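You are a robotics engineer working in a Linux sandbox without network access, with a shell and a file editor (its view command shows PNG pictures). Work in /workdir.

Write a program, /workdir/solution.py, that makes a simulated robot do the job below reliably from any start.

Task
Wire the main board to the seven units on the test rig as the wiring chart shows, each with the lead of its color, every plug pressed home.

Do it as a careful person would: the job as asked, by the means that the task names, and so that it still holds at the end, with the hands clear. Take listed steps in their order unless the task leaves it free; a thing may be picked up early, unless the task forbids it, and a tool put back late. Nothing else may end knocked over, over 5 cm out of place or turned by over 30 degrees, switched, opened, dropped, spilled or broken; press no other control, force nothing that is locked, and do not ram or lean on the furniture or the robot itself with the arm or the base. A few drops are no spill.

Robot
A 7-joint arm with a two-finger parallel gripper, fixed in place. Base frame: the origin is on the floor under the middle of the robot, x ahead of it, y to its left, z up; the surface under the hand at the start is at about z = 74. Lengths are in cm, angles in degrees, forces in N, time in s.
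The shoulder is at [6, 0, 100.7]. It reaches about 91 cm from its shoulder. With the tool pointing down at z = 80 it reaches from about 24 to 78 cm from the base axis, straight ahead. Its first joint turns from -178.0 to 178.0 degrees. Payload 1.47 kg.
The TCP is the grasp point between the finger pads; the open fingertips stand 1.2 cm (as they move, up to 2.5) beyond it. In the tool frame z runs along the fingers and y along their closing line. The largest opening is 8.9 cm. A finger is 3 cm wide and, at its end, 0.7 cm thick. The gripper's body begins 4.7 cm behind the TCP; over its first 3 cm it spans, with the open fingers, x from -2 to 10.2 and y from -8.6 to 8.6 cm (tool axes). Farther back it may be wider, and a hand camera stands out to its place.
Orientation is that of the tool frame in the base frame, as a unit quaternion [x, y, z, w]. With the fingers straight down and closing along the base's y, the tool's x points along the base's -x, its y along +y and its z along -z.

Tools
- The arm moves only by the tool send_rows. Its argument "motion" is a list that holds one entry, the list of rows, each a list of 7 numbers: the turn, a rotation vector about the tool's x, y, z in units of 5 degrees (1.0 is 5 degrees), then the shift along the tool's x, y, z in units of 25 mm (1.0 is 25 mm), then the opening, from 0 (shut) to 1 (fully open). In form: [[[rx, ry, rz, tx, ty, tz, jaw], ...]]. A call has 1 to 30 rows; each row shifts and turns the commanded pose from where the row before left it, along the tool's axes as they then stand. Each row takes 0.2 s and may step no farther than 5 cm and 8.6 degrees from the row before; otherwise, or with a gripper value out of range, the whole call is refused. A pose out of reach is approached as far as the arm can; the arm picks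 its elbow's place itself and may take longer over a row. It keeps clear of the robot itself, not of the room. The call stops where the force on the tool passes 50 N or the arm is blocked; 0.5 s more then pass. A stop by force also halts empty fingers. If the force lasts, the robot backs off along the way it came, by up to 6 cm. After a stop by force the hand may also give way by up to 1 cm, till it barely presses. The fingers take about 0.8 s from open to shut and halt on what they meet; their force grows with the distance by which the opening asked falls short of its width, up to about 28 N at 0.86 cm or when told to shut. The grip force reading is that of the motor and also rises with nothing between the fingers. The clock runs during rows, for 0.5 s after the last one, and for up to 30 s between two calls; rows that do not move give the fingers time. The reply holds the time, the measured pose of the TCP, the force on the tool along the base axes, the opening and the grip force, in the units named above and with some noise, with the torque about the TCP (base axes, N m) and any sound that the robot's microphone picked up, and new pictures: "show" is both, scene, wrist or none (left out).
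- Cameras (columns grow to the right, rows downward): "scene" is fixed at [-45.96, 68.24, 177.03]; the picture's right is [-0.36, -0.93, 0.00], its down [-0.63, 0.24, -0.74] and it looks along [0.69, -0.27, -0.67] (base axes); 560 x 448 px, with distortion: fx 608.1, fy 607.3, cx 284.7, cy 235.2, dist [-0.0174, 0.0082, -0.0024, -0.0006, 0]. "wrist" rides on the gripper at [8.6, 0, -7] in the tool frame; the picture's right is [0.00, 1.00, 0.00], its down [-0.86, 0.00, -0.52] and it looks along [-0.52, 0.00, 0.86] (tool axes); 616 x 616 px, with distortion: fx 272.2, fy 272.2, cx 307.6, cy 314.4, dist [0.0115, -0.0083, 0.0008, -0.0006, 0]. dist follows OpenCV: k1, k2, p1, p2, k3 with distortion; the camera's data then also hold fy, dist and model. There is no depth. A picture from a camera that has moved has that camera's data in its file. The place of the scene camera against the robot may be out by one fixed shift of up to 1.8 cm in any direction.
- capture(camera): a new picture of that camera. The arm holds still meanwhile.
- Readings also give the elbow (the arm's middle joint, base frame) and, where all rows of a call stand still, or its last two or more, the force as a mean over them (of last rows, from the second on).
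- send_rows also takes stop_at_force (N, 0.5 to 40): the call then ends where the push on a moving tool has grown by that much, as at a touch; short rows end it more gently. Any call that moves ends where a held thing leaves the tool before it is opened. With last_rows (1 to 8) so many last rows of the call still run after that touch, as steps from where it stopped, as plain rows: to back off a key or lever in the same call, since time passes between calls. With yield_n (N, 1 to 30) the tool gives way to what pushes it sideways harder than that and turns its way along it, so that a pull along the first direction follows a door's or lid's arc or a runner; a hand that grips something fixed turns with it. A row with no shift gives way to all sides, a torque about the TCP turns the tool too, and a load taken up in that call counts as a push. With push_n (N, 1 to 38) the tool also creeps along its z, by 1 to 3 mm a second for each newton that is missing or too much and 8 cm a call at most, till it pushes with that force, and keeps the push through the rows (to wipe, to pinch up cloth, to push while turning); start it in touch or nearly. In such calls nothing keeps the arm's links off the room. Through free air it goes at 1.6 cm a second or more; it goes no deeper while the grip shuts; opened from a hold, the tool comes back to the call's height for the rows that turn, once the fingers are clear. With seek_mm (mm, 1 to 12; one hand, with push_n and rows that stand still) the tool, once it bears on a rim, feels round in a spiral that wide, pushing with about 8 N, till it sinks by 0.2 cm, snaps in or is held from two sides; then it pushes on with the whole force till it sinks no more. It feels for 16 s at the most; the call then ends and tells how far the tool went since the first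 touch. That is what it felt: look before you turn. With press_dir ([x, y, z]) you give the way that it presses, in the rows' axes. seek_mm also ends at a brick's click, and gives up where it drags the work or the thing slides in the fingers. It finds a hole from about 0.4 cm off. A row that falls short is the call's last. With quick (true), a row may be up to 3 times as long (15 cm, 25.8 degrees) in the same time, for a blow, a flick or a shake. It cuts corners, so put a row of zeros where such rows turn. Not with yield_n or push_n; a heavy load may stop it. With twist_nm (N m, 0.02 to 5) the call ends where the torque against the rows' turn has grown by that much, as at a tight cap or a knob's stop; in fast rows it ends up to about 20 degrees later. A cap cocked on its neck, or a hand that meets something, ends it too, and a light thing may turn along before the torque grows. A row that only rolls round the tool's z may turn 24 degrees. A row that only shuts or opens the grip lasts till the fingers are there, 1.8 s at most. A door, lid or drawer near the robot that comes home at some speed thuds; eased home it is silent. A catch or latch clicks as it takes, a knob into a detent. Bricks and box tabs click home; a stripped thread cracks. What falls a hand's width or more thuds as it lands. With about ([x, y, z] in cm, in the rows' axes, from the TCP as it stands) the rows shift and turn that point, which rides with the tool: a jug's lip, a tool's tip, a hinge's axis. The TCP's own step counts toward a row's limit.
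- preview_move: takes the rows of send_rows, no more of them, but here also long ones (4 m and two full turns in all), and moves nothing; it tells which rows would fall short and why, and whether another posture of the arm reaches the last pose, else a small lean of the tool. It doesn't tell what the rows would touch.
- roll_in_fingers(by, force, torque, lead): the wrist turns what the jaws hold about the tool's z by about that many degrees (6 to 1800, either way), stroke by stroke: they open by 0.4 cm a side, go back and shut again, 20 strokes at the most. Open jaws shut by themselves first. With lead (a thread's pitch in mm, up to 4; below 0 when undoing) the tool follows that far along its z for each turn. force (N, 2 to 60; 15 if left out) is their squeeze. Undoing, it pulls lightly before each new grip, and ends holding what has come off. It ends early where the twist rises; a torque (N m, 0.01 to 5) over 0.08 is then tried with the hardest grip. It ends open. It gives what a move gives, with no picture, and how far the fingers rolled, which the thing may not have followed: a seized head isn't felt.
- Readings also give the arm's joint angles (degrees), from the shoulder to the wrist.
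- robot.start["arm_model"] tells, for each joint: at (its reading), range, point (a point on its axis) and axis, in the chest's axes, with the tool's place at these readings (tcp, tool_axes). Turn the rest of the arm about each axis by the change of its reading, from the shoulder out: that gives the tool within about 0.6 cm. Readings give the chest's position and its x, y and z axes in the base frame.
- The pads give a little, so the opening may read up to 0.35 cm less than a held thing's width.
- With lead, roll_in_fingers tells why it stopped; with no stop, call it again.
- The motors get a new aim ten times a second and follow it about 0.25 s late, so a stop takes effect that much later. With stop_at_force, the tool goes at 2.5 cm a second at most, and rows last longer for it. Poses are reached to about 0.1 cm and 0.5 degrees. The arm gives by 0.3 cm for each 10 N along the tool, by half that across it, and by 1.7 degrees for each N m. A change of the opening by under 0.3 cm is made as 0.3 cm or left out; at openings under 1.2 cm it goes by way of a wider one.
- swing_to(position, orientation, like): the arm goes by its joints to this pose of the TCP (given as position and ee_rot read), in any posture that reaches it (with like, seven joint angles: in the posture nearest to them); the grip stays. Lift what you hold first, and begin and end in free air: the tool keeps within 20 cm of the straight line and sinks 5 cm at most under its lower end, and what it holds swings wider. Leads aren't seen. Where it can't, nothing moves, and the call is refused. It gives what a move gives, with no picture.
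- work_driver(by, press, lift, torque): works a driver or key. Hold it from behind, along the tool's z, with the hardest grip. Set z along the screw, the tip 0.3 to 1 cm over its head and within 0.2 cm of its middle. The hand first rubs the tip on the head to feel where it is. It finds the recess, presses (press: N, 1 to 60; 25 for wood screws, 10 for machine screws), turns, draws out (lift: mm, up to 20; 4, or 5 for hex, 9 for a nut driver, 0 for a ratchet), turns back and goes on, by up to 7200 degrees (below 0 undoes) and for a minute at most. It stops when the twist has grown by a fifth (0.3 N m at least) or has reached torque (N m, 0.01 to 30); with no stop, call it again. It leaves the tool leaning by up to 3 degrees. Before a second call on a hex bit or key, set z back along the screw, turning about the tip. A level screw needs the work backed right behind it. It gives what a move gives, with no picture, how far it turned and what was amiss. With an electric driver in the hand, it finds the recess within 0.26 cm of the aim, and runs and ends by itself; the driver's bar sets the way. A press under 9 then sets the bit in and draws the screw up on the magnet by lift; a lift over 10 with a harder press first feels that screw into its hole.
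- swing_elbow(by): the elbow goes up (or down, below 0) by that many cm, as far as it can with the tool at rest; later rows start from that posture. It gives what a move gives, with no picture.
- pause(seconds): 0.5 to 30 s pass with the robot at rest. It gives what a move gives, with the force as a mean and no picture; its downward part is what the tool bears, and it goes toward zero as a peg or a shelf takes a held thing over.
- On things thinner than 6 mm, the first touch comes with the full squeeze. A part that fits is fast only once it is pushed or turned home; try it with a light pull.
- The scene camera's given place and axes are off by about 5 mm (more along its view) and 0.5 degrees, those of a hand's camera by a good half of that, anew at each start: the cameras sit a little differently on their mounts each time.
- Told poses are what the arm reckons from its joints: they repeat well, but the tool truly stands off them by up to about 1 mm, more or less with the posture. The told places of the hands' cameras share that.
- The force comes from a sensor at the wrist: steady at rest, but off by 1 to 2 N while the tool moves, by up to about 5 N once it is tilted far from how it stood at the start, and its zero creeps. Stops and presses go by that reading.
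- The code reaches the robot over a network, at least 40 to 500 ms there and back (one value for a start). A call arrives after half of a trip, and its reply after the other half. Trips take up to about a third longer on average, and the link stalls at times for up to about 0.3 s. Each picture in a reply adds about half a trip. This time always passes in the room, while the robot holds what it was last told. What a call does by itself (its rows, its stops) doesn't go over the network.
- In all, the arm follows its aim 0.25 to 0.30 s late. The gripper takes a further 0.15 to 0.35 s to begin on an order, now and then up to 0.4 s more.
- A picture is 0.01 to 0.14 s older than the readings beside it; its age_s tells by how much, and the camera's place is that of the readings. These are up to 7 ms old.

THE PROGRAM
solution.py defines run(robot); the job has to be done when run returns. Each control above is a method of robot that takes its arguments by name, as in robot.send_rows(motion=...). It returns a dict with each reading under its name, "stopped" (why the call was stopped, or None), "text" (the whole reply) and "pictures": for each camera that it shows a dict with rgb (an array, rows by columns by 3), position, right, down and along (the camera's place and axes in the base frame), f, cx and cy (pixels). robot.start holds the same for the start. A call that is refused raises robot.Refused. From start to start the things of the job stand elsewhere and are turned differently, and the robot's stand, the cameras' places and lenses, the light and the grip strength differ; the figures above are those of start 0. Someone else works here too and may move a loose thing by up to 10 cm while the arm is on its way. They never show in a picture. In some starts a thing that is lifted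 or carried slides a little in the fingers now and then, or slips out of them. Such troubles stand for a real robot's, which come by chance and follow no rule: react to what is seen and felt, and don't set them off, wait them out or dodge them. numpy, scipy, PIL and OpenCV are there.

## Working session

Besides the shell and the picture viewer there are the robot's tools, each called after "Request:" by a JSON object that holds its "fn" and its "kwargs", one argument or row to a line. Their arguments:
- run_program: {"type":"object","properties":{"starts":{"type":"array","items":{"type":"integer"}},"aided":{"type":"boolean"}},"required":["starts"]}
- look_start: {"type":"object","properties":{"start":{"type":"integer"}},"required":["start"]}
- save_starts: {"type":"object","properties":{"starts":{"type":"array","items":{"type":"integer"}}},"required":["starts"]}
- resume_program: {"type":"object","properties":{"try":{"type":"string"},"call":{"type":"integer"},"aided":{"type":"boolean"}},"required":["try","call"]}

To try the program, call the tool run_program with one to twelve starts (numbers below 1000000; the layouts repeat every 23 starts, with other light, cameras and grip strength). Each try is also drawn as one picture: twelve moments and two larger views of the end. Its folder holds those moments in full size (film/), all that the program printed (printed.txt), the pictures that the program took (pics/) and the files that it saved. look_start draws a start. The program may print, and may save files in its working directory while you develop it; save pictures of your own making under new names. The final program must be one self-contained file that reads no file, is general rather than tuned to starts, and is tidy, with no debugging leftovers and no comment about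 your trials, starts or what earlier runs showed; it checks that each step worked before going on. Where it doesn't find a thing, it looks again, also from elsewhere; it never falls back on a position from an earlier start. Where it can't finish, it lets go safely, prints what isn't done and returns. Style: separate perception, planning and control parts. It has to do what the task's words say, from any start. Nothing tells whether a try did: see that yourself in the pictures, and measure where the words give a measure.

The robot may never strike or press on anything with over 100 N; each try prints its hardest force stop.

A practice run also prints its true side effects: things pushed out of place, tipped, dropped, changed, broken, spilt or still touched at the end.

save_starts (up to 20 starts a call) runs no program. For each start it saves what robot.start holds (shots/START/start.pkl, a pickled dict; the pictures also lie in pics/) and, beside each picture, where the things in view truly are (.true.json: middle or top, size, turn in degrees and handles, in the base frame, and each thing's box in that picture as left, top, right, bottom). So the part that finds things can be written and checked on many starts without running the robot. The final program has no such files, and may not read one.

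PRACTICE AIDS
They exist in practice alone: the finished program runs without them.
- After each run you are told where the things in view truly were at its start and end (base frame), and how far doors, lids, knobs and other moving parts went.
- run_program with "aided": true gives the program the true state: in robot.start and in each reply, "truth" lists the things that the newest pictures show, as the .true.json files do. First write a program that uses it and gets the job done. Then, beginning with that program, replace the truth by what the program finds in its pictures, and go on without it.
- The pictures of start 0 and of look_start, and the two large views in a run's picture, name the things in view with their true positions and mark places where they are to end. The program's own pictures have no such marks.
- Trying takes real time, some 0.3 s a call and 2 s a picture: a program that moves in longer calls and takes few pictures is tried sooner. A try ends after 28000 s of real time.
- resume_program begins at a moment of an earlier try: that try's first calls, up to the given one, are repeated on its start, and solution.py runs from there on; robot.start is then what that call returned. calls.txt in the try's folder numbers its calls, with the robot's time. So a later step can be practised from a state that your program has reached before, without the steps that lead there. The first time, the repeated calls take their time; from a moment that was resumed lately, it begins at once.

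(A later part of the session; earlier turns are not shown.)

```bash
cd /workdir; cat src/e_job.py
```

```text
# ---------------------------------------------------------------- control: the job

# Places on the bench, in the rig's frame, over which loose leads are looked for.
SIDES, STRIP = ((-36, 6), (36, 6)), (0, -10)
SEARCH_SPOTS = SIDES + (STRIP, (-48, -8), (48, -8), (-44, 24), (44, 24))
# How far the tool leans from square to the plug, in order of preference.
PLUGGING_LEANS, CARRYING_LEANS = (68, 62, 74, 56, 50), (20, 0, 40, 60)
# How high the fingers stay over the bench: as low as they can, or clear of a cord beside the plug.
LOW, OVER_CORDS = 0.17, 0.55
MOST_SETBACKS = 9

Sighting = namedtuple("Sighting", "pose crowded")


class Record:
    """What is known of one lead."""

    def __init__(self):
        self.plugs = []         # sightings of its plugs on the bench
        self.buried = 0.0       # how much of its cord lies under others
        self.tries = 0          # failed tries at its present step
        self.setbacks = 0       # failed tries in all


class Bench:
    """Looks at the bench and keeps what is known of it."""

    def __init__(self, arm, room):
        self.arm, self.room = arm, room
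        self.rig, self.mount, self.leads = None, None, []
        self.seated = {}        # socket: the pose of the plug in it
        self.records = {colour: Record() for colour in (*HUES, "white")}

    def look(self):
        return View(self.arm.picture(), self.mount, self.rig)

    def view(self, target, distance, side=90, tilt=-10, above=15):
        """A picture of a place in the rig's frame, from about the direction asked for."""
        facing = heading(self.rig.R[:, 0]) + side
        self.arm.reach_any([gaze(self.rig.out(target), distance + back, facing + aside, tilt + lean, above=above)]
                           for back in (0, 5) for aside in (0, 25, -25) for lean in (0, -12, 12))
        return self.look()

    def find_rig(self, views):
        """Finds the rig and the chart roughly, in these views or else in new ones."""
        for bearing in (0, 40, -40, None):
            self.rig, score = max([(locate_board(view)) for view in views] + [(None, 0)], key=lambda item: item[1])
            if score > 0.3:
                break
            if bearing is None:
                raise Setback("the main board was not found")
            self.arm.reach_any([[gaze(above(45 * level(bearing), 0), 48, bearing, -10)]])
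            views = [View(self.arm.picture(camera)) for camera in ("wrist", "scene")]
        furnish(self.room, self.rig)
        chart, score = max((locate_chart(view, self.rig) for view in views), key=lambda item: item[1])
        if score > 0.65:
            put_chart(self.room, chart, 3.0)
        else:
            self.room.put("chart", self.rig.at([0, 14, 0]).turned([1, 0, 0], 60), [-32, 0, -12], [32, 34, 0])

    def survey(self, views, aside):
        """Measures the rig and the camera's mount, and reads the chart; `aside` shifts the viewpoints."""
        self.find_rig(views)
        top = self.view([aside, 3, 3.7], 24, tilt=-12 + aside)
        self.rig, score = align_row(top, self.rig)
        if score < 0.4:
            raise Setback("the board's sockets were not found")
        front = self.view([aside, 22, 13], 36 - abs(aside) / 2, tilt=-35)
        sides = [self.view([0, 3, 3.7], 22, side + 3 * aside, 25) for side in (0, -90)]
        self.rig, self.mount, slots, agreeing = calibrate([top] + sides, self.rig)
        if agreeing < 3:
            raise Setback("the views of the sockets disagree")
        furnish(self.room, self.rig)
        front.camera = front.told @ self.mount
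        chart, score = locate_chart(front, self.rig)
        wiring, sureness = read_chart(front, chart, top, self.rig)
        if score < 0.55 or sureness < 0.2:
            raise Setback("the chart could not be read")
        put_chart(self.room, chart, 0.3)
        self.leads = [Lead(colour, FLAT_BODY if slots[board] + slots[COUNT + place] > 0 else ROUND_BODY, board, COUNT + place)
                      for board, (colour, place) in enumerate(wiring)]

    def in_the_open(self, place, view):
        """Whether a place is on the bench, off the rig, and not hidden from this view."""
        along, away, _ = self.rig.into(place)
        sight = place + np.linspace(0, 1, 40)[:, None] * (view.camera.p - place)
        return abs(along) < 64 and -26 < away < 42 and self.room.box_gap(sight).min() > 0

    def ends(self, lead):
        """The sockets in which the lead's plugs are seated."""
        return [socket for socket in (lead.board, lead.unit) if socket in self.seated]

    def loose(self, but=None):
        return [lead for lead in self.leads if not self.ends(lead) and lead is not but]

    def scan(self, spot):
        """Updates what is known of the loose leads round a place on the bench."""
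        view = self.view([*spot, 0], 39, tilt=-18)
        for lead in self.loose():
            record, others = self.records[lead.colour], self.loose(but=lead)
            seen = lying_plugs(view, lead, self.in_the_open)
            elsewhere = [plug for plug in record.plugs if np.linalg.norm(self.rig.into(plug.pose.p)[:2] - spot) > 22
                         and all(np.linalg.norm(plug.pose.p - pose.p) > 11 for pose in seen)]
            record.plugs = ([Sighting(pose, crowded(view, pose, others)) for pose in seen] + elsewhere)[:2]
            if len(seen) == 2:
                record.buried = buried_length(view, lead, seen, others)

    def search(self, lead):
        """Looks for a loose lead anew: where it was last seen, in front of the rig, then all over the bench."""
        record = self.records[lead.colour]
        last = [self.rig.into(plug.pose.p)[:2] for plug in record.plugs]
        spots = sorted(SEARCH_SPOTS, key=lambda spot: np.linalg.norm(np.mean(last, axis=0) - spot) if last else spot != STRIP)
        record.plugs, record.buried = [], 0.0
        for count, spot in enumerate(dict.fromkeys([spots[0], STRIP] + spots)):
            with contextlib.suppress(Setback):
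                self.scan(spot)
            if len(record.plugs) >= (1 if count else 2):
                return
        raise Setback(f"the {lead.colour} lead was not found")

    def inspect(self, lead, place, side, reach):
        """The exact pose of the lead's plug within `reach` of a place, from two close views."""
        for _ in range(3):
            way = self.arm.reach_any(stereo_ways(place, side))
            views = [self.look()]
            self.arm.move(way[1:])
            views.append(self.look())
            found = standing_plugs(views, lead, lambda point, view: np.linalg.norm(point - place) < reach
                                   and self.in_the_open(point, view))
            if not found:
                side += 50
                continue
            plug = min(found, key=lambda pose: np.linalg.norm(pose.p - place))
            if np.linalg.norm(plug.p - place) < 8:
                return plug
            place = plug.p
        raise Setback(f"the {lead.colour} plug was not found")

    def clutter(self, lead):
        """The room with the other leads' loose plugs in it."""
        room = Room(self.room.boxes)
        for other in self.loose(but=lead):
            for index, plug in enumerate(self.records[other.colour].plugs):
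                put_plug(room, (other.colour, index), other, plug.pose)
        return room

    def tail(self, lead, plug):
        """Where a loose lead's other plug is."""
        others = [other.pose.p for other in self.records[lead.colour].plugs if np.linalg.norm(other.pose.p - plug.p) > 11]
        return others[0] if others else plug.out([0, 0, -28])

    def enter(self, lead, socket, plug):
        self.seated[socket] = plug
        put_plug(self.room, socket, lead, plug)

    def strike(self, socket):
        del self.seated[socket], self.room.boxes[socket]

    def check(self):
        for side, tilt in ((90, -35), (60, -30), (120, -30), (90, 0)):
            self.view([0, 3, 5], 27, side, tilt)


class Hand:
    """Takes, carries, plugs in and lets go of one plug at a time."""

    def __init__(self, arm, bench):
        self.arm, self.bench = arm, bench
        self.grip = None        # while a plug is in the fingers
        self.trail = []         # the tool's poses since it took the plug off the bench

    def plans(self, lead, plug, leans, floor, ways_for):
        """Grips on a plug, each with a whole tool path that the arm can follow, the safest first."""
        candidates = grips(lead, plug, leans, self.bench.clutter(lead), floor)[:10]
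        for reserve, grip in itertools.product((1.5, 0.4), candidates):
            tool = grip.plug @ grip.hold
            if not len(self.arm.planner.starts(self.arm.q, [tool.moved(8 * UP), tool], reserve)):
                continue
            for way in itertools.islice(ways_for(grip), 5):
                path = [tool.moved(8 * UP), tool] + tool_path(grip, way)
                if len(self.arm.planner.starts(self.arm.q, [raised(tool)] + path, reserve)):
                    yield grip, path, reserve

    def approach(self, lead, plug, leans, floor, ways_for):
        """Brings the hand over a plug, in a grip and posture that suit one of the ways; returns the grip."""
        for grip, path, reserve in itertools.islice(self.plans(lead, plug, leans, floor, ways_for), 4):
            self.arm.opening = grip.opening
            if self.arm.reach(path, reserve):
                return grip
        raise Setback(f"the arm finds no grip on the {lead.colour} plug")

    def grasp(self, lead, grip):
        """Closes in on a plug on the bench, following it if it has shifted, and takes it."""
        for height in (2.4, 0.0):
            self.arm.move([(grip.plug @ grip.hold).moved(height * UP)], step=2.0 if height else 1.0)
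            seen = follow_plug(self.bench.look(), lead, grip.plug, grip.width)
            if seen is None:
                raise Setback(f"the {lead.colour} plug is not where it was")
            grip = grip._replace(plug=seen)
        offset = (grip.plug @ grip.hold).inverse() @ self.arm.pose
        if np.linalg.norm(offset.p) > 0.2 or angle_between(offset.R, np.eye(3)) > 6:
            self.arm.move([grip.plug @ grip.hold])
        self.shut(lead, grip, 0.17)
        self.trail = [self.arm.pose]

    def shut(self, lead, grip, tolerance):
        self.arm.jaws(0)
        if not -0.17 < self.arm.width - grip.width < tolerance:
            raise Setback(f"the fingers did not close squarely on the {lead.colour} plug")
        self.grip = squared(grip, self.arm.pose)._replace(width=grip.width)

    def carry(self, ways):
        """Takes the held plug along a way that the arm can follow, to just over its end, and returns that end."""
        ways = list(ways)
        for reserve, way in itertools.product((0.0, -1.5), ways):
            path = tool_path(self.grip, way)
            if self.arm.planner.can_follow(self.arm.q, self.arm.pose, path, reserve):
                self.arm.move(path[:1], step=2.0)
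                self.arm.move(path[1:len(way) - 1])
                self.trail += path[:len(way) - 1]
                if not self.holding():
                    raise Setback("the plug slipped from the fingers")
                return way[-1]
        raise Setback("the arm finds no way on with the plug")

    def holding(self):
        return self.grip is not None and self.arm.width > self.grip.width - 0.25

    def press_home(self, seat):
        """Tries the held plug's pin on the socket till it sinks in, and pushes till the plug is fast."""
        tool = pressing_pose(seat, self.grip)
        self.arm.move([tool.moved(UP * (PIN_LENGTH + 1.0))], step=2.5)
        self.arm.try_move([tool.moved(UP * 0.3)], step=0.16, stop_at_force=3)
        clear = UP * (self.arm.pose.p[2] - tool.p[2] + 0.3)
        for offset in pecks():
            aim = tool.moved(seat.R[:, :2] @ offset)
            self.arm.move([self.arm.pose.moved(UP * (aim.p + clear - self.arm.pose.p)), aim.moved(clear)])
            heard = len(self.arm.sounds)
            sunk = self.arm.press(aim, seat.R[:, 0], 30)
            if "snap" in self.arm.sounds[heard:] or (sunk > 0.6 and self.arm.holds_fast()):
                return
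            if sunk > 0.3 or not self.holding():
                break
        raise Setback("the plug did not go home")

    def let_go(self):
        """Opens the fingers and draws them back along their length."""
        self.arm.jaws(self.arm.width + 0.8)
        self.grip = None
        self.arm.move(withdrawal(self.arm.pose), step=3.0)

    def set_down(self, tool):
        """Lowers the held plug onto the bench, lets go and lifts the hand."""
        self.arm.try_move([tool], step=0.5, stop_at_force=4)
        self.lift_off()

    def lift_off(self):
        self.arm.jaws(max(self.arm.width, min(self.arm.width + 1.6, 3.4)))
        self.grip = None
        self.arm.move([self.arm.pose.moved(3 * UP), raised(self.arm.pose.moved(3 * UP))], step=3.0)

    def recover(self):
        """After a setback: a held plug goes back where it came from, and the hand goes up."""
        with contextlib.suppress(Setback):
            if self.holding() and len(self.trail) > 1:
                self.arm.move([self.arm.pose.moved(2 * UP)], step=1.0)
                self.arm.move(self.trail[:0:-1])
                return self.set_down(self.trail[0])
        with contextlib.suppress(Setback):
            self.lift_off()


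class Job:
    """Surveys the rig and connects the leads one by one."""

    def __init__(self, robot):
        self.start_views = [View(picture) for picture in robot.start["pictures"].values()]
        self.room = Room()
        self.arm = Arm(robot, self.room)
        self.bench = Bench(self.arm, self.room)
        self.hand = Hand(self.arm, self.bench)

    def plug_in(self, lead, socket, ways_for):
        seat = self.hand.carry(ways_for(self.hand.grip))
        self.hand.press_home(seat)
        self.hand.trail = []
        self.bench.enter(lead, socket, seat)
        self.hand.let_go()

    def lay_out(self, lead, ways_for):
        """Lays the held lead out in front of the rig, from where either plug is easy to take."""
        self.hand.set_down(self.hand.carry(ways_for(self.hand.grip)) @ self.hand.grip.hold)
        self.bench.records[lead.colour].plugs = []
        self.bench.search(lead)

    def connect_board(self, lead):
        """Plugs a loose lead into the board, or lays it out first where neither plug can go there directly."""
        bench, record = self.bench, self.bench.records[lead.colour]
        if record.tries or not record.plugs:
            bench.search(lead)
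        plugs = sorted(record.plugs, key=lambda plug: (plug.crowded, -plug.pose.R[:, 2] @ plug.pose.p))
        options = [(PLUGGING_LEANS, LOW, ways_to_board), (CARRYING_LEANS, LOW, ways_to_bench)]
        if record.tries % 3 == 2:
            options, plugs = [(CARRYING_LEANS, OVER_CORDS, ways_to_bench)], plugs[::-1 if record.tries % 2 else 1]
        for (leans, floor, ways_to), plug in itertools.product(options, plugs):
            def ways_for(grip):
                return ways_to(bench.rig, lead, grip, hoist(grip.plug, bench.tail(lead, grip.plug)), self.room)

            if any(self.hand.plans(lead, plug.pose, leans, floor, ways_for)):
                pose = bench.inspect(lead, plug.pose.p, heading(plug.pose.R[:, 2]) + 30 * (record.tries % 3), 12)
                self.hand.grasp(lead, self.hand.approach(lead, pose, leans, floor, ways_for))
                if ways_to is ways_to_bench:
                    return self.lay_out(lead, ways_for)
                return self.plug_in(lead, lead.board, ways_for)
        raise Setback(f"no plug of the {lead.colour} lead can be taken")

    def connect_unit(self, lead):
        """Takes the free plug of a lead that is in the board to its unit."""
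        bench = self.bench

        def ways_for(grip):
            return ways_to_unit(bench.rig, lead, grip, self.room)

        outward = np.sign(bench.seated[lead.board].R[:, 0] @ bench.rig.R[:, 0] + np.sign(SOCKETS[lead.board, 0]) * 2)
        place = bench.rig.out([SOCKETS[lead.board, 0] - 15 * outward, -13, 1])
        side = heading(place - bench.seated[lead.board].p) + 40 * (bench.records[lead.colour].tries % 3)
        pose = bench.inspect(lead, place, side, 26)
        self.hand.grasp(lead, self.hand.approach(lead, pose, PLUGGING_LEANS, LOW, ways_for))
        self.plug_in(lead, lead.unit, ways_for)

    def start_over(self, lead, socket):
        """Pulls a half-connected lead out again and lays it out in front of the rig."""
        bench, plug = self.bench, self.bench.seated[socket]

        def ways_for(grip):
            return ways_to_bench(bench.rig, lead, grip, [(above(grip.plug.p, 14), *attitude(grip.plug))], self.room)

        bench.strike(socket)
        try:
            grip = self.hand.approach(lead, plug, PLUGGING_LEANS, LOW, ways_for)
            self.arm.move([grip.plug @ grip.hold], step=1.5)
            self.hand.shut(lead, grip, 0.6)
        except Setback:
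            bench.enter(lead, socket, plug)
            raise
        self.hand.trail = []
        self.lay_out(lead, ways_for)

    def next_lead(self):
        """A half-connected lead first; then one that lies on top and free, the flat plugs before the round."""
        def order(lead):
            record = self.bench.records[lead.colour]
            return (not self.bench.ends(lead), record.tries // 3, record.buried > 0.25,
                    any(plug.crowded for plug in record.plugs), lead.body is not FLAT_BODY, abs(SOCKETS[lead.unit, 0]))

        return min((lead for lead in self.unfinished() if self.bench.records[lead.colour].setbacks < MOST_SETBACKS),
                   key=order, default=None)

    def unfinished(self):
        return [lead for lead in self.bench.leads if len(self.bench.ends(lead)) < 2]

    def advance(self, lead):
        """Takes the lead one step further."""
        bench, record = self.bench, self.bench.records[lead.colour]
        ends = bench.ends(lead)
        if not ends:
            self.connect_board(lead)
        elif ends == [lead.board] and record.tries % 3 < 2:
            self.connect_unit(lead)
        else:
            self.start_over(lead, ends[0])

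    def connect_all(self):
        bench, stale = self.bench, set(SIDES)
        while (lead := self.next_lead()) is not None:
            record = bench.records[lead.colour]
            if stale and not bench.ends(lead):
                with contextlib.suppress(Setback):
                    bench.scan(stale.pop())
                continue
            places = [bench.rig.into(plug.pose.p)[0] for plug in record.plugs] if not bench.ends(lead) else []
            stale |= {side for side in SIDES if any(abs(along - side[0]) < 18 for along in places)}
            try:
                self.advance(lead)
                record.tries = 0
            except Setback as setback:
                print(f"{lead.colour} lead: {setback}")
                record.tries += 1
                record.setbacks += 1
                self.hand.recover()

    def work(self):
        for aside in (0, 5, -5, 9):
            try:
                self.bench.survey(self.start_views if aside in (0, 5) else [], aside)
                break
            except Setback as setback:
                print(setback)
        else:
            return print("Not done: no lead is connected.")
        self.connect_all()
        self.bench.check()
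        for lead in self.unfinished():
            print(f"Not done: the {lead.colour} lead from J{lead.board + 1}.")


def run(robot):
    Job(robot).work()
```

```bash
cd /workdir; cat src/a_geom.py src/c_plan.py src/d_arm.py
```

```text
import contextlib
import itertools
from collections import namedtuple

import cv2
import numpy as np
from scipy.optimize import least_squares, linear_sum_assignment
from scipy.spatial.transform import Rotation

# ---------------------------------------------------------------- geometry

UP = np.array([0.0, 0.0, 1.0])
BENCH_Z = 74.0


class Pose(namedtuple("Pose", "p R")):
    """A rigid transform: position in cm and rotation matrix."""

    def __matmul__(self, other):
        return Pose(self.p + self.R @ other.p, self.R @ other.R)

    def inverse(self):
        return Pose(-self.R.T @ self.p, self.R.T)

    def out(self, points):
        """Points given in this frame, in the parent's frame."""
        return np.asarray(points, float) @ self.R.T + self.p

    def into(self, points):
        """Points given in the parent's frame, in this frame."""
        return (np.asarray(points, float) - self.p) @ self.R

    def moved(self, shift):
        """Shifted along the parent's axes."""
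        return Pose(self.p + np.asarray(shift, float), self.R)

    def at(self, point):
        """Shifted along its own axes."""
        return Pose(self.out(point), self.R)

    def turned(self, axis, degrees):
        """Turned about one of its own axes."""
        return Pose(self.p, self.R @ turn(axis, degrees))


def unit(vector):
    vector = np.asarray(vector, float)
    return vector / np.linalg.norm(vector, axis=-1, keepdims=True)


def turn(axis, degrees):
    return Rotation.from_rotvec(unit(axis) * np.radians(degrees)).as_matrix()


def rotvec(matrix):
    return Rotation.from_matrix(matrix).as_rotvec()


def from_rotvec(vector):
    return Rotation.from_rotvec(vector).as_matrix()


def angle_between(first, second):
    """The angle in degrees between two rotation matrices."""
    return float(np.degrees(np.linalg.norm(rotvec(first.T @ second))))


def axes(z, x):
    """The rotation whose third axis is z and whose first axis is nearest to x."""
    z = unit(z)
    y = unit(np.cross(z, x))
    return np.column_stack([np.cross(y, z), y, z])


def level(degrees):
    """The level unit vector with this heading."""
    return np.array([np.cos(np.radians(degrees)), np.sin(np.radians(degrees)), 0.0])


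def heading(vector):
    return float(np.degrees(np.arctan2(vector[1], vector[0])))


def wrap(degrees):
    return (degrees + 180.0) % 360.0 - 180.0


def blend(first, second, share):
    return Pose(first.p + share * (second.p - first.p),
                first.R @ from_rotvec(share * rotvec(first.R.T @ second.R)))


def subdivide(start, waypoints, step, swing):
    """Poses along the waypoints, at most `step` cm and `swing` degrees apart."""
    poses = []
    for goal in waypoints:
        count = int(max(1, np.ceil(np.linalg.norm(goal.p - start.p) / step),
                        np.ceil(angle_between(start.R, goal.R) / swing)))
        poses += [blend(start, goal, (i + 1) / count) for i in range(count)]
        start = goal
    return poses



# ---------------------------------------------------------------- planning: looks, grips and ways

CAMERA = np.array([8.6, 0.0, -7.0])     # the hand camera's place in the tool frame
CAMERA_DIP = 31.1                       # the angle between its view and the fingers
TRAVEL_HEIGHT = 22.0                    # the tool crosses the bench this high, above the cords' arches
HANG_HEIGHT = 30.0                      # a plug held this high lifts the lead's other plug off the bench

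# `plug` is the plug's pose with its x toward the camera, and `hold` the tool's pose in that frame.
Grip = namedtuple("Grip", "plug hold width opening")


def gaze(target, distance, side, tilt, slant=0.0, above=10.0):
    """The tool pose from which the camera sees the target `above` degrees over the picture's middle.

    The camera is on the hand's `side` (a heading) and stands `tilt` degrees out that way from the target's
    vertical, and `slant` degrees across."""
    def leaning(degrees):
        return -UP * np.cos(np.radians(degrees)) - level(side) * np.sin(np.radians(degrees))

    R = axes(leaning(tilt + above - CAMERA_DIP), level(side))
    return Pose(target, turn(level(side), slant)) @ Pose(-distance * leaning(tilt) - R @ CAMERA, R)


def raised(tool):
    return tool.moved(UP * max(BENCH_Z + TRAVEL_HEIGHT - tool.p[2], 0))


def stereo_ways(target, side):
    """Pairs of tool poses that see the target from two directions, the handiest first."""
    for aside in (0, 40, -40, 90, -90, 180):
        for tilt, slants in itertools.product((-12, -30, 10), ((-22, 22), (-40, 0), (40, 0))):
            yield [gaze(target, 21.0, side + aside, tilt, slant) for slant in slants]


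def hold(depth, lean):
    """The tool in the frame of a plug `depth` thick: it leans back over the cord, fingers behind the front face."""
    R = turn([0, 1, 0], lean - 90)
    corner = np.array([0.22 - depth / 2, 0, ROUND_BODY[2] - 0.25 - FINGER_WIDTH * np.cos(np.radians(lean))])
    return Pose(corner + FINGER_WIDTH / 2 * R[:, 0] - FINGER_REACH * R[:, 2], R)


def grips(lead, plug, leans, room, floor):
    """The grips on a plug for which the hand has room, the best first. The fingers stay `floor` over the bench."""
    found = []
    for quarter, twist, (rank, lean) in itertools.product(range(4), (0, 12, -12, 25, -25), enumerate(leans)):
        depth, width = 2 * np.roll(lead.body[:2], quarter)
        frame = plug.turned(UP, 90 * quarter + twist)
        relative = hold(depth, lean)
        slope = abs(frame.R[2, 1])
        if (frame @ relative).R[2, 2] > -0.25 or slope > 0.6 or frame.R[2, 0] < -0.3:
            continue
        for play, least in itertools.product((1.6, 0.9), (-0.5, 0.0, 0.3)):
            tips = (frame @ relative).out([[x, y * (width + play + 1.4) / 2, FINGER_REACH] for x in (-1.5, 1.5) for y in (-1, 1)])
            lift = max((BENCH_Z + floor - tips[:, 2].min()) / max(frame.R[2, 0], 0.4), least)
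            grip = Grip(frame, relative.moved([lift, 0, 0]), width, width + play)
            if lift < floor + 0.25 and room.hand_gap(frame @ grip.hold, grip.opening) > 0.05:
                found.append((0.3 * rank + abs(twist) / 10 + max(lift, 4 * lift) + 2 * slope + (play < 1), grip))
                break
    return [grip for _, grip in sorted(found, key=lambda item: item[0])]


def squared(grip, tool):
    """The grip as it stands once the fingers have shut at this pose, centring the plug and squaring it up."""
    plug = tool.inverse() @ grip.plug
    along = unit(plug.R[:, 2] * [1, 0, 1])
    plug = Pose(plug.p * [1, 0, 1], axes(along, np.cross([0, 1, 0], along)))
    return grip._replace(plug=tool @ plug, hold=plug.inverse())


def seats(rig, socket, lead, grip, sides, room):
    """The plug's poses in a socket for which the hand has room, with the camera toward each of `sides`."""
    for side in sides:
        if lead.body is FLAT_BODY and side % 180 != (0 if grip.width > 1.5 else 90):
            continue
        seat = rig @ Pose(SOCKETS[socket] + UP * lead.body[2], plug_axes(side, 90))
        if room.hand_gap(seat @ grip.hold, grip.width + 0.7) > 0.05:
            yield seat


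def attitude(plug):
    """The heading toward which a plug tips, and how far it dips."""
    yaw = heading(plug.R[:, 1]) + 90
    return yaw, float(np.degrees(np.arctan2(-plug.R[2, 2], plug.R[:, 2] @ level(yaw))))


def sweep(stops):
    """Plug poses through stops given as position, heading and dip, which all change evenly."""
    poses = [Pose(stops[0][0], plug_axes(*stops[0][1:]))]
    for first, second in zip(stops, stops[1:]):
        count = int(np.ceil((abs(second[1] - first[1]) + abs(second[2] - first[2]) + 1) / 35))
        for share in np.arange(1, count + 1) / count:
            place, yaw, dip = (a + share * (b - a) for a, b in zip(first, second))
            poses.append(Pose(place, plug_axes(yaw, dip)))
    return poses


def turns(start, goal):
    """The goal heading as reached from the start by the short and, unless it is far, by the long way round."""
    short = wrap(goal - start)
    return [start + short] + ([start + short - np.sign(short) * 360] if abs(short) > 90 else [])


def above(place, height):
    return np.r_[place[:2], BENCH_Z + height]


def hoist(plug, tail):
    """Stops that lift a plug till its lead hangs free, without dragging the `tail` end far."""
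    yaw, dip = attitude(plug)
    over = plug.p + 0.55 * (tail - plug.p)
    return [(plug.p + 5 * UP, yaw, dip), (above(over, HANG_HEIGHT - 5), yaw, 25), (above(over, HANG_HEIGHT), yaw, 25)]


def laying_ways(rig, first_stops, outward, landing, last_stops):
    """Ways that set a hanging lead's free plug down at `landing` and draw the cord out toward `outward`."""
    yaw, place = first_stops[-1][1], rig.out([*landing, 0]) + 7 * outward * rig.R[:, 0]
    for drawing in turns(yaw, heading(outward * rig.R[:, 0])):
        yield sweep(first_stops + [(above(place, HANG_HEIGHT), drawing, 25), (above(place, HANG_HEIGHT - 7), drawing, 25)]
                    + last_stops(drawing))


def ways_to_board(rig, lead, grip, first_stops, room):
    """Ways into the board's socket that leave the other plug lying in front of the rig."""
    along = SOCKETS[lead.board, 0]
    for swing, outward in itertools.product((0, 30, 60, 90, 180), (np.sign(along),) if along else (1, -1)):
        for seat in seats(rig, lead.board, lead, grip, [-90 + outward * (90 - swing)], room):
            def last_stops(drawing):
                yaw = drawing + wrap(attitude(seat)[0] - drawing + outward) - outward
                return [(rig.out([along - 3 * outward, -8, 17]), (drawing + yaw) / 2, 55), (seat.p + 7 * UP, yaw, 90)]

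            for way in laying_ways(rig, first_stops, outward, (along - 18 * outward, -17), last_stops):
                yield way + [seat]


def ways_to_bench(rig, lead, grip, first_stops, room):
    """Ways that lay the whole lead out along the free strip in front of the rig."""
    for outward in (-1, 1):
        end = rig.out([13 * outward, -14, (lead.body[:2].sum() - grip.width / 2) + 0.15])
        yield from laying_ways(rig, first_stops, outward, (-19 * outward, -14),
                               lambda drawing: [(end + 4 * UP, drawing, 0), (end, drawing, 0)])


def ways_to_unit(rig, lead, grip, room):
    """Ways that take a half-connected lead's free plug over the board into its unit's socket."""
    yaw, dip = attitude(grip.plug)
    toward = np.sign(SOCKETS[lead.unit, 0] - SOCKETS[lead.board, 0]) or 1
    sides = [-90 + toward * swing for swing in (0, 30, -30, 60, -60, 90, -90, 180)]
    for seat in seats(rig, lead.unit, lead, grip, sides, room):
        middle = (grip.plug.p + rig.out(SOCKETS[lead.board]) + seat.p) / 3
        for goal in turns(yaw, attitude(seat)[0]):
            yield sweep([(grip.plug.p + 4 * UP, yaw, dip),
                         (above(0.6 * grip.plug.p + 0.4 * middle, 13), yaw + 0.15 * (goal - yaw), max(dip, 40)),
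                         (above(middle, 18), yaw + 0.7 * (goal - yaw), 80),
                         (above(seat.p, 16), goal, 90)]) + [seat]


def pressing_pose(seat, grip):
    """The tool's pose for the push: the plug tips back a little, which sets the gripped patch right over its pin."""
    tip = (ROUND_BODY[2] + PIN_LENGTH) * UP
    return seat.at(tip).turned([0, 1, 0], 3).at(-tip) @ grip.hold


def pecks():
    """Offsets along the plug's x and y at which its pin is tried on a socket, the likeliest first."""
    spots = [(0.2 * (along + across % 2 / 2), 0.17 * across) for along in range(-3, 4) for across in range(-2, 3)]
    return sorted(spots, key=lambda spot: np.hypot(spot[0], 1.3 * spot[1]))[:23]


def withdrawal(tool):
    """Back along the fingers from a plug that has been let go, and up."""
    clear = tool.at([0, 0, -5])
    return [clear, raised(clear)]


def tool_path(grip, way):
    """The tool's poses for taking the plug along its way and leaving it at the end."""
    path = [pose @ grip.hold for pose in way]
    return path + withdrawal(path[-1])


def furnish(room, rig):
    """Enters the rig and the wall behind it."""
    room.put("plate", rig, [-22.6, -7.1, 0], [22.6, 14.1, 0.85])
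    room.put("board", rig, [-14.1, -6.4, 0], [14.1, 2.5, 2.9])
    room.put("board sockets", rig, [-12.1, -1.3, 0], [12.1, 1.3, 3.8])
    room.put("units", rig, [-22.4, 3.5, 0], [22.4, 13.5, 3.45])
    room.put("motors", rig, [-21.5, 8.9, 0], [21.5, 13.5, 5.0])
    room.put("wall", rig, [-120, 44, 0], [120, 70, 120])


def put_chart(room, chart, doubt):
    room.put("chart", chart, [-21.3 - doubt, 0, -4], [21.3 + doubt, 30.3 + doubt, 0.3 + doubt])
    room.put("chart stand", Pose(chart.p, axes(UP, chart.R[:, 0])), [-21.3, 0, 0], [21.3, 24, 1])
    room.put("chart back", Pose(chart.p, axes(UP, chart.R[:, 0])), [-21.3, 12, 0], [21.3, 24, 22])


def put_plug(room, name, lead, plug):
    room.put(name, plug, -lead.body - BOOT_LENGTH * UP, lead.body + PIN_LENGTH * UP)


# ---------------------------------------------------------------- control: the arm


class Setback(Exception):
    """A step did not go as planned; the caller looks again and retries."""


class Arm:
    """Sends moves to the robot and keeps its latest readings."""

    FULL_OPENING = 8.9

    def __init__(self, robot, room):
        self.robot = robot
        self.planner = Planner(Kinematics(robot.start), room)
        self.opening = robot.start["width"]
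        self.sounds = ""
        self.note(robot.start)

    def note(self, reply):
        self.pose = Pose(np.array(reply["position"], float), Rotation.from_quat(reply["ee_rot"]).as_matrix())
        self.q = np.array(reply["joint angles"], float)
        self.width = reply["width"]
        self.sounds += str(reply.get("heard") or "")
        return reply

    def send(self, rows, **options):
        jaw = float(np.clip(self.opening / self.FULL_OPENING, 0, 1))
        return self.note(self.robot.send_rows(motion=[[[float(x) for x in row] + [jaw] for row in rows]], **options))

    def try_move(self, waypoints, step=4.5, **options):
        """Goes through the waypoints in straight lines; returns the last reply."""
        poses = [self.pose] + subdivide(self.pose, waypoints, step, 8.0)
        rows = [np.r_[np.degrees(rotvec(a.R.T @ b.R)) / 5, a.into(b.p) / 2.5] for a, b in zip(poses, poses[1:])]
        for first in range(0, len(rows), 30):
            reply = self.send(rows[first:first + 30], **options)
            if reply["stopped"]:
                break
        return reply

    def move(self, waypoints, step=4.5):
        stopped = self.try_move(waypoints, step)["stopped"]
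        if stopped:
            raise Setback(f"the arm was stopped: {stopped}")

    def nudge(self, shift):
        """Shifts the commanded pose, which differs from the true one under load; returns the force felt then."""
        reply = self.send([np.r_[0, 0, 0, self.pose.R.T @ shift / 2.5]] + [np.zeros(6)] * 3)
        if reply["stopped"]:
            raise Setback(f"the arm was stopped: {reply['stopped']}")
        return np.array(reply.get("mean force", reply["ft_force"]), float)

    def jaws(self, opening):
        self.opening = opening
        self.send([np.zeros(6)] * 2)

    def picture(self, camera="wrist"):
        reply = self.robot.capture(camera=camera)
        self.sounds += str(reply.get("heard") or "")
        return reply["pictures"][camera]

    def press(self, tool, toward, most):
        """Pushes a held plug straight down toward the tool pose, step by step, and eases off again.

        Sideways forces are given way to, except along `toward`, where the plug could buckle in the fingers.
        Returns how far it sank after the first touch; a push that sinks nothing ends early."""
        start, commanded, force = self.pose.p, np.zeros(3), np.zeros(3)
        rest, heard, touch, sunk = self.nudge(np.zeros(3)), len(self.sounds), None, 0.0
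        while force[2] < (most if sunk > 0.07 else 16) and "snap" not in self.sounds[heard:] and commanded[2] > -4:
            step = 0.02 * force * [1, 1, 0] - 0.25 * UP
            if sunk < 0.3:
                step -= toward * (toward @ (step + 0.8 * (self.pose.p - tool.p)))
            commanded += step
            force = self.nudge(step) - rest
            if touch is None and force[2] > 2.5:
                touch = self.pose.p[2]
            sunk = 0.0 if touch is None else touch - self.pose.p[2]
            if self.pose.p[2] < tool.p[2] - 0.8:
                break
        self.nudge(self.pose.p - start - commanded)
        return sunk

    def holds_fast(self):
        """Whether the held plug stands a light pull."""
        rest, height, pulled, force = self.nudge(np.zeros(3)), self.pose.p[2], 0.0, 0.0
        while force < 4.0 and pulled < 0.6:
            pulled += 0.12
            force = (rest - self.nudge(0.12 * UP))[2]
        fast = force >= 4.0 and self.pose.p[2] < height + 0.15
        self.nudge(-pulled * UP)
        return fast

    def rise(self):
        if raised(self.pose).p[2] > self.pose.p[2] + 1:
            self.move([raised(self.pose)])

    def swing(self, posture):
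        position, R = self.planner.kinematics.forward(posture[None])[:2]
        reply = self.note(self.robot.swing_to(position=position[0].tolist(), like=posture.tolist(),
                                              orientation=Rotation.from_matrix(R[0]).as_quat().tolist()))
        if reply["stopped"]:
            raise Setback(f"the arm was stopped: {reply['stopped']}")

    def reach(self, way, reserve=0.5):
        """Brings the tool to a way's first pose, in a posture that suits the rest; tells whether there is one."""
        planner = self.planner
        near = np.linalg.norm(way[0].p - self.pose.p) < 16 and angle_between(way[0].R, self.pose.R) < 70
        lead_in = [way[0]] if near else [raised(self.pose), raised(way[0]), way[0]]
        if angle_between(way[0].R, self.pose.R) < 110 and planner.can_follow(self.q, self.pose, lead_in + way[1:] + [raised(way[-1])], 2.0):
            self.move(lead_in)
            return True
        for posture in planner.starts(self.q, [raised(way[0])] + way + [raised(way[-1])], reserve)[:4]:
            self.rise()
            try:
                stops = planner.swings(self.q, posture)
                for stop in stops:
                    self.swing(stop)
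            except self.robot.Refused:
                continue
            if stops and planner.can_follow(self.q, self.pose, way):
                self.move([way[0]])
                return True
        return False

    def reach_any(self, ways):
        """Goes to the start of the first of these ways that the arm can follow, and returns it."""
        for way in ways:
            if min(self.planner.room.hand_gap(pose, 3.0) for pose in way) > 2 and self.reach(way):
                return way
        raise Setback("the arm finds no pose from which to look")
```

```bash
cd /workdir; cut -c1-230 runs/013_start1/log.txt
```

```text
[9 17s] rig [ 44.7  -14.07  74.05] -89.8 mount [ 0.18 -0.27 -0.28] [0.01 0.04 0.08] grip None b1 r0 p4f y3 w2f g6f o5 
[14 26s] scan (36, 6) red:(35,-9c)(32,19c) purple:(41,-8)(43,20) yellow:(28,-13c)(28,16c)
[18 32s] scan (-36, 6) blue:(-39,-8)(-35,21) white:(-29,-13)(-27,15) green:(-48,13)(-46,-16) orange:(-35,-17c)(-34,12c)b0.2
[18 32s] == connect_board purple
[22 42s]   inspect purple [43.2 20.3  0.6] [85. -0.  0.] h 0.0 | err [ 0.   -0.07  0.05] dpitch 0
[30 53s]   grasped lean 68 w 1.8 open 3.4 tipx -0.38 width 1.8 N 28.0 | err [-0.   -0.05  0.03] dpitch 0
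[34 62s]   carried side 180 w 1.8 | err [-0.04  0.02  0.02] dpitch -2
[47 84s]    press 0.97/-0 0.82/2 0.69/6 0.53/10 0.47/15 0.42/19 0.35/23 -0.03/19snap
[47 84s]   HOME off [0.06 0.03 0.  ]
[49 87s] == connect_unit purple
[54 96s]   inspect purple [ 15.2 -11.7   0.9] [-57.  16. 178.] h 0.0 | err [ 0.02 -0.02  0.03] dpitch 2
[60 104s]   grasped lean 67 w 1.8 open 3.4 tipx -0.75 width 1.8 N 27.7 | err [-0.03  0.03  0.01] dpitch 0
[63 109s]   carried side 0 w 1.8 | err [ 0.07  0.04 -0.06] dpitch 0
[75 129s]    press 0.82/1 0.66/4 0.60/6 0.57/10 0.38/13 0.32/16 -0.10/12snap
[75 129s]   HOME off [0.04 0.02 0.09]
[79 136s] scan (36, 6) red:(35,-9c)(32,19c)b0.1 yellow:(28,16c)
[79 136s] == connect_board white
[84 144s]   inspect white [-27.2  15.3   0.6] [86. -0.  0.] h 0.0 | err [ 0.   -0.14  0.04] dpitch 0
[90 154s]   grasped lean 62 w 1.8 open 3.4 tipx -0.40 width 1.83 N 28.1 | err [ 0.   -0.23  0.05] dpitch 0
[94 164s]   carried side 0 w 1.83 | err [-0.01  0.08  0.17] dpitch -2
[105 182s]    press 0.95/1 0.83/4 0.73/7 0.59/9 0.51/13 0.09/10snap
[105 182s]   HOME off [-0.   -0.03 -0.1 ]
[107 186s] == connect_unit white
[112 195s]   inspect white [-10.3 -14.    1. ] [-97.  20.   3.] h 0.0 | err [0.   0.05 0.04] dpitch 0
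[118 204s]   grasped lean 68 w 1.8 open 3.4 tipx -0.75 width 1.83 N 27.9 | err [-0.27  0.11  0.17] dpitch -16
[121 209s]   carried side 180 w 1.83 | err [-0.32  0.01  0.25] dpitch -16
[131 226s]    press 0.93/0 0.86/4 0.84/10 0.82/14 0.81/18
[139 238s]    press 0.91/1 0.78/4 0.77/10 0.75/13 0.73/20
[146 249s]    press 0.95/2 0.94/8 0.94/12 0.92/18
[157 266s]    press 0.96/-0 0.88/3 0.75/6 0.73/11 0.71/18 0.69/22 0.68/26 0.58/31
[157 266s] SETBACK press_home the plug did not go home w 1.8 q [ 39.  16. -41. 131. -15.  37. -79.]
[162 277s] == connect_unit white
[167 283s]   inspect white [-10.4 -14.2   1.2] [-105.   29.    8.] h 0.0 | err [-0.07  0.03  0.08] dpitch 0
[174 295s]   grasped lean 68 w 1.8 open 3.4 tipx -0.83 width 1.8 N 28.1 | err [-0.14 -0.01  0.18] dpitch -7
[177 300s]   carried side 180 w 1.8 | err [-0.07  0.    0.12] dpitch -9
[187 317s]    press 1.03/0 0.83/2 0.73/6 0.71/13 0.71/18
[198 334s]    press 1.02/0 0.88/4 0.73/7 0.73/13 0.72/18 0.66/22 0.63/28 0.53/31
[198 334s] SETBACK press_home the plug did not go home w 1.8 q [ 53.  22. -55. 131.  -2.  36. -90.]
[203 345s] == start_over white
[207 354s] == lay_out white
[208 356s]   >  heard pop F [0.3, 0.4, -0.6] w 1.8
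[209 363s]   >  heard pop, pop F [0.6, 0.0, 0.6] w 1.8
[211 364s]   carried side 180 w 1.8 | err [-0.1   0.    0.01] dpitch -1
[216 375s] scan (0, -10) yellow:(28,-13c)(28,16c) white:(14,-17)
[220 383s] scan (-36, 6) blue:(-39,-8)(-35,21) green:(-48,13)(-46,-16) orange:(-35,-17c)(-34,12c)b0.1
[222 385s] scan (-36, 6) blue:(-39,-8)(-35,21) green:(-48,13)(-46,-16) orange:(-35,-17c)(-34,12c)b0.1
[222 385s] == connect_board white
[226 393s]   inspect white [ 13.7 -16.7   0.6] [12. -0.  0.] h 0.0 | err [ 0.   -0.12 -0.07] dpitch 0
[235 412s]   grasped lean 50 w 1.8 open 3.4 tipx -0.44 width 1.8 N 28.1 | err [ 0.   -0.11 -0.02] dpitch 0
[239 423s]   carried side 180 w 1.83 | err [-0.01  0.01 -0.05] dpitch -2
[251 442s]    press 0.94/-0 0.76/3 0.63/5 0.59/9 0.45/13 0.38/16 -0.05/16snap
[251 442s]   HOME off [0.06 0.03 0.03]
[253 445s] == connect_unit white
[254 445s] REFUSED swing_to it found no way there; nothing moved [ -72.  -49.   22.  110. -117.  -37.  -16.]
[260 456s]   inspect white [-7.2 -8.7  1.3] [ -74.   19. -103.] h 0.0 | err [ 0.02 -0.06 -0.01] dpitch 2
[266 466s]   grasped lean 62 w 1.2 open 2.8 tipx -0.40 width 1.2 N 28.2 | err [-0.08  0.03 -0.04] dpitch 3
[269 470s]   carried side -90 w 1.2 | err [0.   0.08 0.07] dpitch -1
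[281 490s]    press 0.91/0 0.76/2 0.68/4 0.58/9 0.39/11 0.35/15 -0.08/10snap
[281 490s]   HOME off [0.04 0.06 0.06]
[283 494s] == connect_board green
[289 505s]   inspect green [-47.8  12.5   0.6] [95. -0.  0.] h 0.0 
[295 513s]   grasped lean 68 w 1.8 open 3.4 tipx -0.39 width 1.8 N 27.8 
[299 522s]   carried side 0 w 1.8 
[311 542s]    press 0.92/1 0.80/4 0.68/6 0.66/10 0.48/13 0.43/15 0.03/11snap
[311 542s]   HOME off [ 0.04  0.01 -0.05]
[313 546s] == connect_unit green
[319 555s]   inspect green [-10.7 -10.4   1. ] [-120.   19.    7.] h 0.0 
[328 568s]   grasped lean 62 w 1.8 open 3.4 tipx -0.37 width 1.83 N 27.8 
[332 578s]   carried side 0 w 1.83 
[345 599s]    press 1.03/1 0.91/4 0.85/6 0.82/10 0.82/13 0.60/14 0.52/17 0.09/14snap
[345 599s]   HOME off [ 0.12  0.05 -0.1 ]
[349 608s] scan (-36, 6) blue:(-39,-8)(-35,21) orange:(-35,-17)(-34,12c)b0.1
[349 608s] == connect_board blue
[355 618s]   inspect blue [-39.   -7.7   0.7] [-97.  -0.   0.] h 0.0 | err [ 0.    0.03 -0.  ] dpitch 0
[363 630s]   grasped lean 56 w 1.4 open 3.0 tipx -0.51 width 1.41 N 28.1 | err [0.   0.08 0.03] dpitch 0
[367 639s]   carried side 180 w 1.41 | err [0.05 0.06 0.1 ] dpitch 0
[378 657s]    press 1.01/-0 0.84/3 0.70/6 0.56/9 0.45/14 0.06/10snap
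[378 657s]   HOME off [ 0.05  0.02 -0.08]
[380 661s] == connect_unit blue
[385 669s]   inspect blue [ -0.3 -15.6   0.8] [-99.   7.  92.] h 0.0 | err [ 0.03 -0.03  0.03] dpitch 1
[391 677s]   grasped lean 62 w 1.4 open 3.0 tipx -0.67 width 1.41 N 28.0 | err [-0.15 -0.11  0.22] dpitch -7
[394 682s]   carried side -90 w 1.41 | err [-0.07  0.01  0.27] dpitch -7
[409 707s]    press 1.02/0 0.93/4 0.80/6 0.77/11 0.71/14 0.67/17 0.62/20 0.57/24 0.50/28 0.31/31
[414 715s]    holds True
[414 715s]   HOME off [ 0.02  0.03 -0.43]
[419 723s] scan (-36, 6) orange:(-35,-17)(-34,12)b0.1
[419 723s] == connect_board orange
[424 729s]   inspect orange [-34.1  11.9   0.7] [88. -0.  0.] h 0.0 
[433 746s]   grasped lean 68 w 1.4 open 3.0 tipx -0.61 width 1.41 N 27.9 
[437 755s]   carried side 0 w 1.41 
[449 775s]    press 0.85/1 0.81/5 0.62/8 0.43/10 0.36/11 0.29/15 -0.06/12snap
[449 775s]   HOME off [-0.06  0.01  0.05]
[451 779s] == connect_unit orange
[457 788s]   inspect orange [ -4.9 -12.6   0.9] [-106.   11.   94.] h 0.0 
[463 796s]   grasped lean 56 w 1.4 open 3.0 tipx -0.70 width 1.44 N 27.9 
[466 800s]   carried side -90 w 1.44 
[482 826s]    press 1.15/0 1.03/3 0.87/5 0.78/8 0.69/9 0.64/13 0.62/17 0.55/20 0.51/23 0.30/23 0.13/24snap
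[482 826s]   HOME off [-0.01  0.01 -0.21]
[488 836s] scan (-36, 6) 
[488 836s] == connect_board yellow
[494 852s]   inspect yellow [ 27.9 -13.    0.7] [-88.  -0.   0.] h 0.0 | err [ 0.   -0.    0.06] dpitch 0
[500 859s]   grasped lean 20 w 1.4 open 3.0 tipx -0.51 width 1.41 N 27.4 | err [ 0.   -0.01  0.12] dpitch 0
[500 859s] == lay_out yellow
[504 874s]   carried side 180 w 1.41 | err [-0.01  0.04  0.13] dpitch 0
[509 884s] scan (0, -10) yellow:(15,-16)(-13,-14)
[511 887s] scan (36, 6) red:(34,-9)(32,19)
[511 887s] == connect_board yellow
[517 897s]   inspect yellow [ 15.2 -16.4   0.7] [-1. -0.  0.] h 0.0 | err [ 0.   -0.01  0.04] dpitch 0
[525 910s]   grasped lean 68 w 1.4 open 3.0 tipx -0.48 width 1.41 N 28.1 | err [-0.   -0.1  -0.05] dpitch 0
[528 916s]   carried side 0 w 1.41 | err [ 0.08  0.   -0.02] dpitch -1
[540 936s]    press 0.85/0 0.71/3 0.61/5 0.46/8 0.35/12 0.26/15 -0.12/11snap
[540 936s]   HOME off [ 0.01 -0.01  0.12]
[542 940s] == connect_unit yellow
[547 949s]   inspect yellow [-15.4 -13.2   1. ] [-52.  20.   0.] h 0.0 | err [ 0.5  -0.08 -0.15] dpitch 28
[556 969s] SETBACK grasp the fingers did not close squarely on the yellow plug w 1.59 q [ 61.  45. -59. 126.  27.  86. 140.]
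[558 973s] == connect_unit yellow
[563 980s]   inspect yellow [-15.7 -14.5   1.1] [-81.  20. 174.] h 0.0 | err [0.01 0.   0.06] dpitch 1
[570 989s] SETBACK grasp the fingers did not close squarely on the yellow plug w 0.63 q [ 76.  67. -75. 126.  43.  98. 128.]
[572 993s] == start_over yellow
[577 1002s] == lay_out yellow
[578 1004s]   >  heard pop F [1.0, -0.2, 1.2] w 1.41
[581 1012s]   carried side 180 w 1.41 | err [-0.07 -0.01  0.07] dpitch 0
[586 1023s] scan (0, -10) yellow:(14,-13)(-13,-14)
[586 1023s] == connect_board yellow
[592 1033s]   inspect yellow [ 14.4 -12.9   1. ] [ 4. 13. 85.] h 0.0 | err [-0.09  0.02 -0.06] dpitch 3
[601 1049s]   grasped lean 68 w 1.4 open 3.0 tipx -0.70 width 1.41 N 27.9 | err [-0.01 -0.07 -0.03] dpitch 3
[604 1057s]   carried side 0 w 1.41 | err [ 0.03  0.01 -0.09] dpitch -1
[615 1075s]    press 0.80/1 0.68/3 0.52/7 0.42/9 0.31/12 -0.11/9snap
[615 1075s]   HOME off [-0.04  0.02  0.11]
[617 1078s] == connect_unit yellow
[622 1087s]   inspect yellow [-15.8 -11.4   1.4] [-62.  38. 107.] h 0.0 | err [ 0.04 -0.03  0.11] dpitch -1
[628 1096s]   grasped lean 68 w 1.4 open 3.0 tipx -0.98 width 1.41 N 27.9 | err [-0.1   0.13 -0.06] dpitch 1
[631 1101s]   carried side -90 w 1.41 | err [ 0.13  0.02 -0.04] dpitch -1
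[643 1120s]    press 0.87/0 0.79/3 0.62/5 0.50/7 0.45/10 0.35/14 -0.05/11snap
[643 1120s]   HOME off [-0.06  0.09  0.04]
[645 1124s] == connect_board red
[651 1133s]   inspect red [32.4 19.1  0.7] [95. -0.  0.] h 0.0 | err [ 0.   -0.07  0.02] dpitch 0
[659 1146s]   grasped lean 68 w 1.4 open 3.0 tipx -0.50 width 1.41 N 28.1 | err [-0.   -0.11  0.04] dpitch 0
[663 1156s]   carried side 180 w 1.41 | err [-0.03 -0.02  0.03] dpitch -1
[675 1176s]    press 0.95/1 0.76/3 0.68/6 0.58/11 0.42/12 0.31/16 -0.07/12snap
[675 1176s]   HOME off [0.09 0.02 0.05]
[677 1179s]   >  heard pop F [0.6, 0.4, 1.5] w 2.19
[677 1179s] == connect_unit red
[682 1188s]   inspect red [ 9.9 -9.4  1. ] [ -84.   20. -179.] h 0.0 | err [-0.04 -0.    0.03] dpitch 1
[689 1197s]   grasped lean 62 w 1.4 open 3.0 tipx -0.36 width 1.41 N 27.8 | err [0.04 0.04 0.03] dpitch 1
[692 1202s]   carried side -90 w 1.41 | err [ 0.04 -0.01  0.03] dpitch -2
[704 1222s]    press 0.88/1 0.79/4 0.66/7 0.54/8 0.44/12 0.38/15 -0.03/12snap
[704 1222s]   HOME off [-0.01  0.   -0.  ]
[712 1235s] REFUSED swing_to it found no way there; nothing moved [ -55.  -57.   27.  162. -133.  -31.  147.]
[713 1235s] REFUSED swing_to it found no way there; nothing moved [ -67.  -64.   31.  165. -119.  -40.  132.]
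[715 1239s] REFUSED swing_to it found no way there; nothing moved [ 123.   58. -153.  162. -130.  -32.  144.]
[726 1258s] check None
[726 1258s] end [0, 1, 2, 3, 4, 5, 6, 7, 8, 9, 10, 11, 12, 13] sounds snapsnapsnappoppop, popsnapsnapsnapsnapsnapsnapsnapsnappopsnapsnapsnappopsnap cpu 54
```

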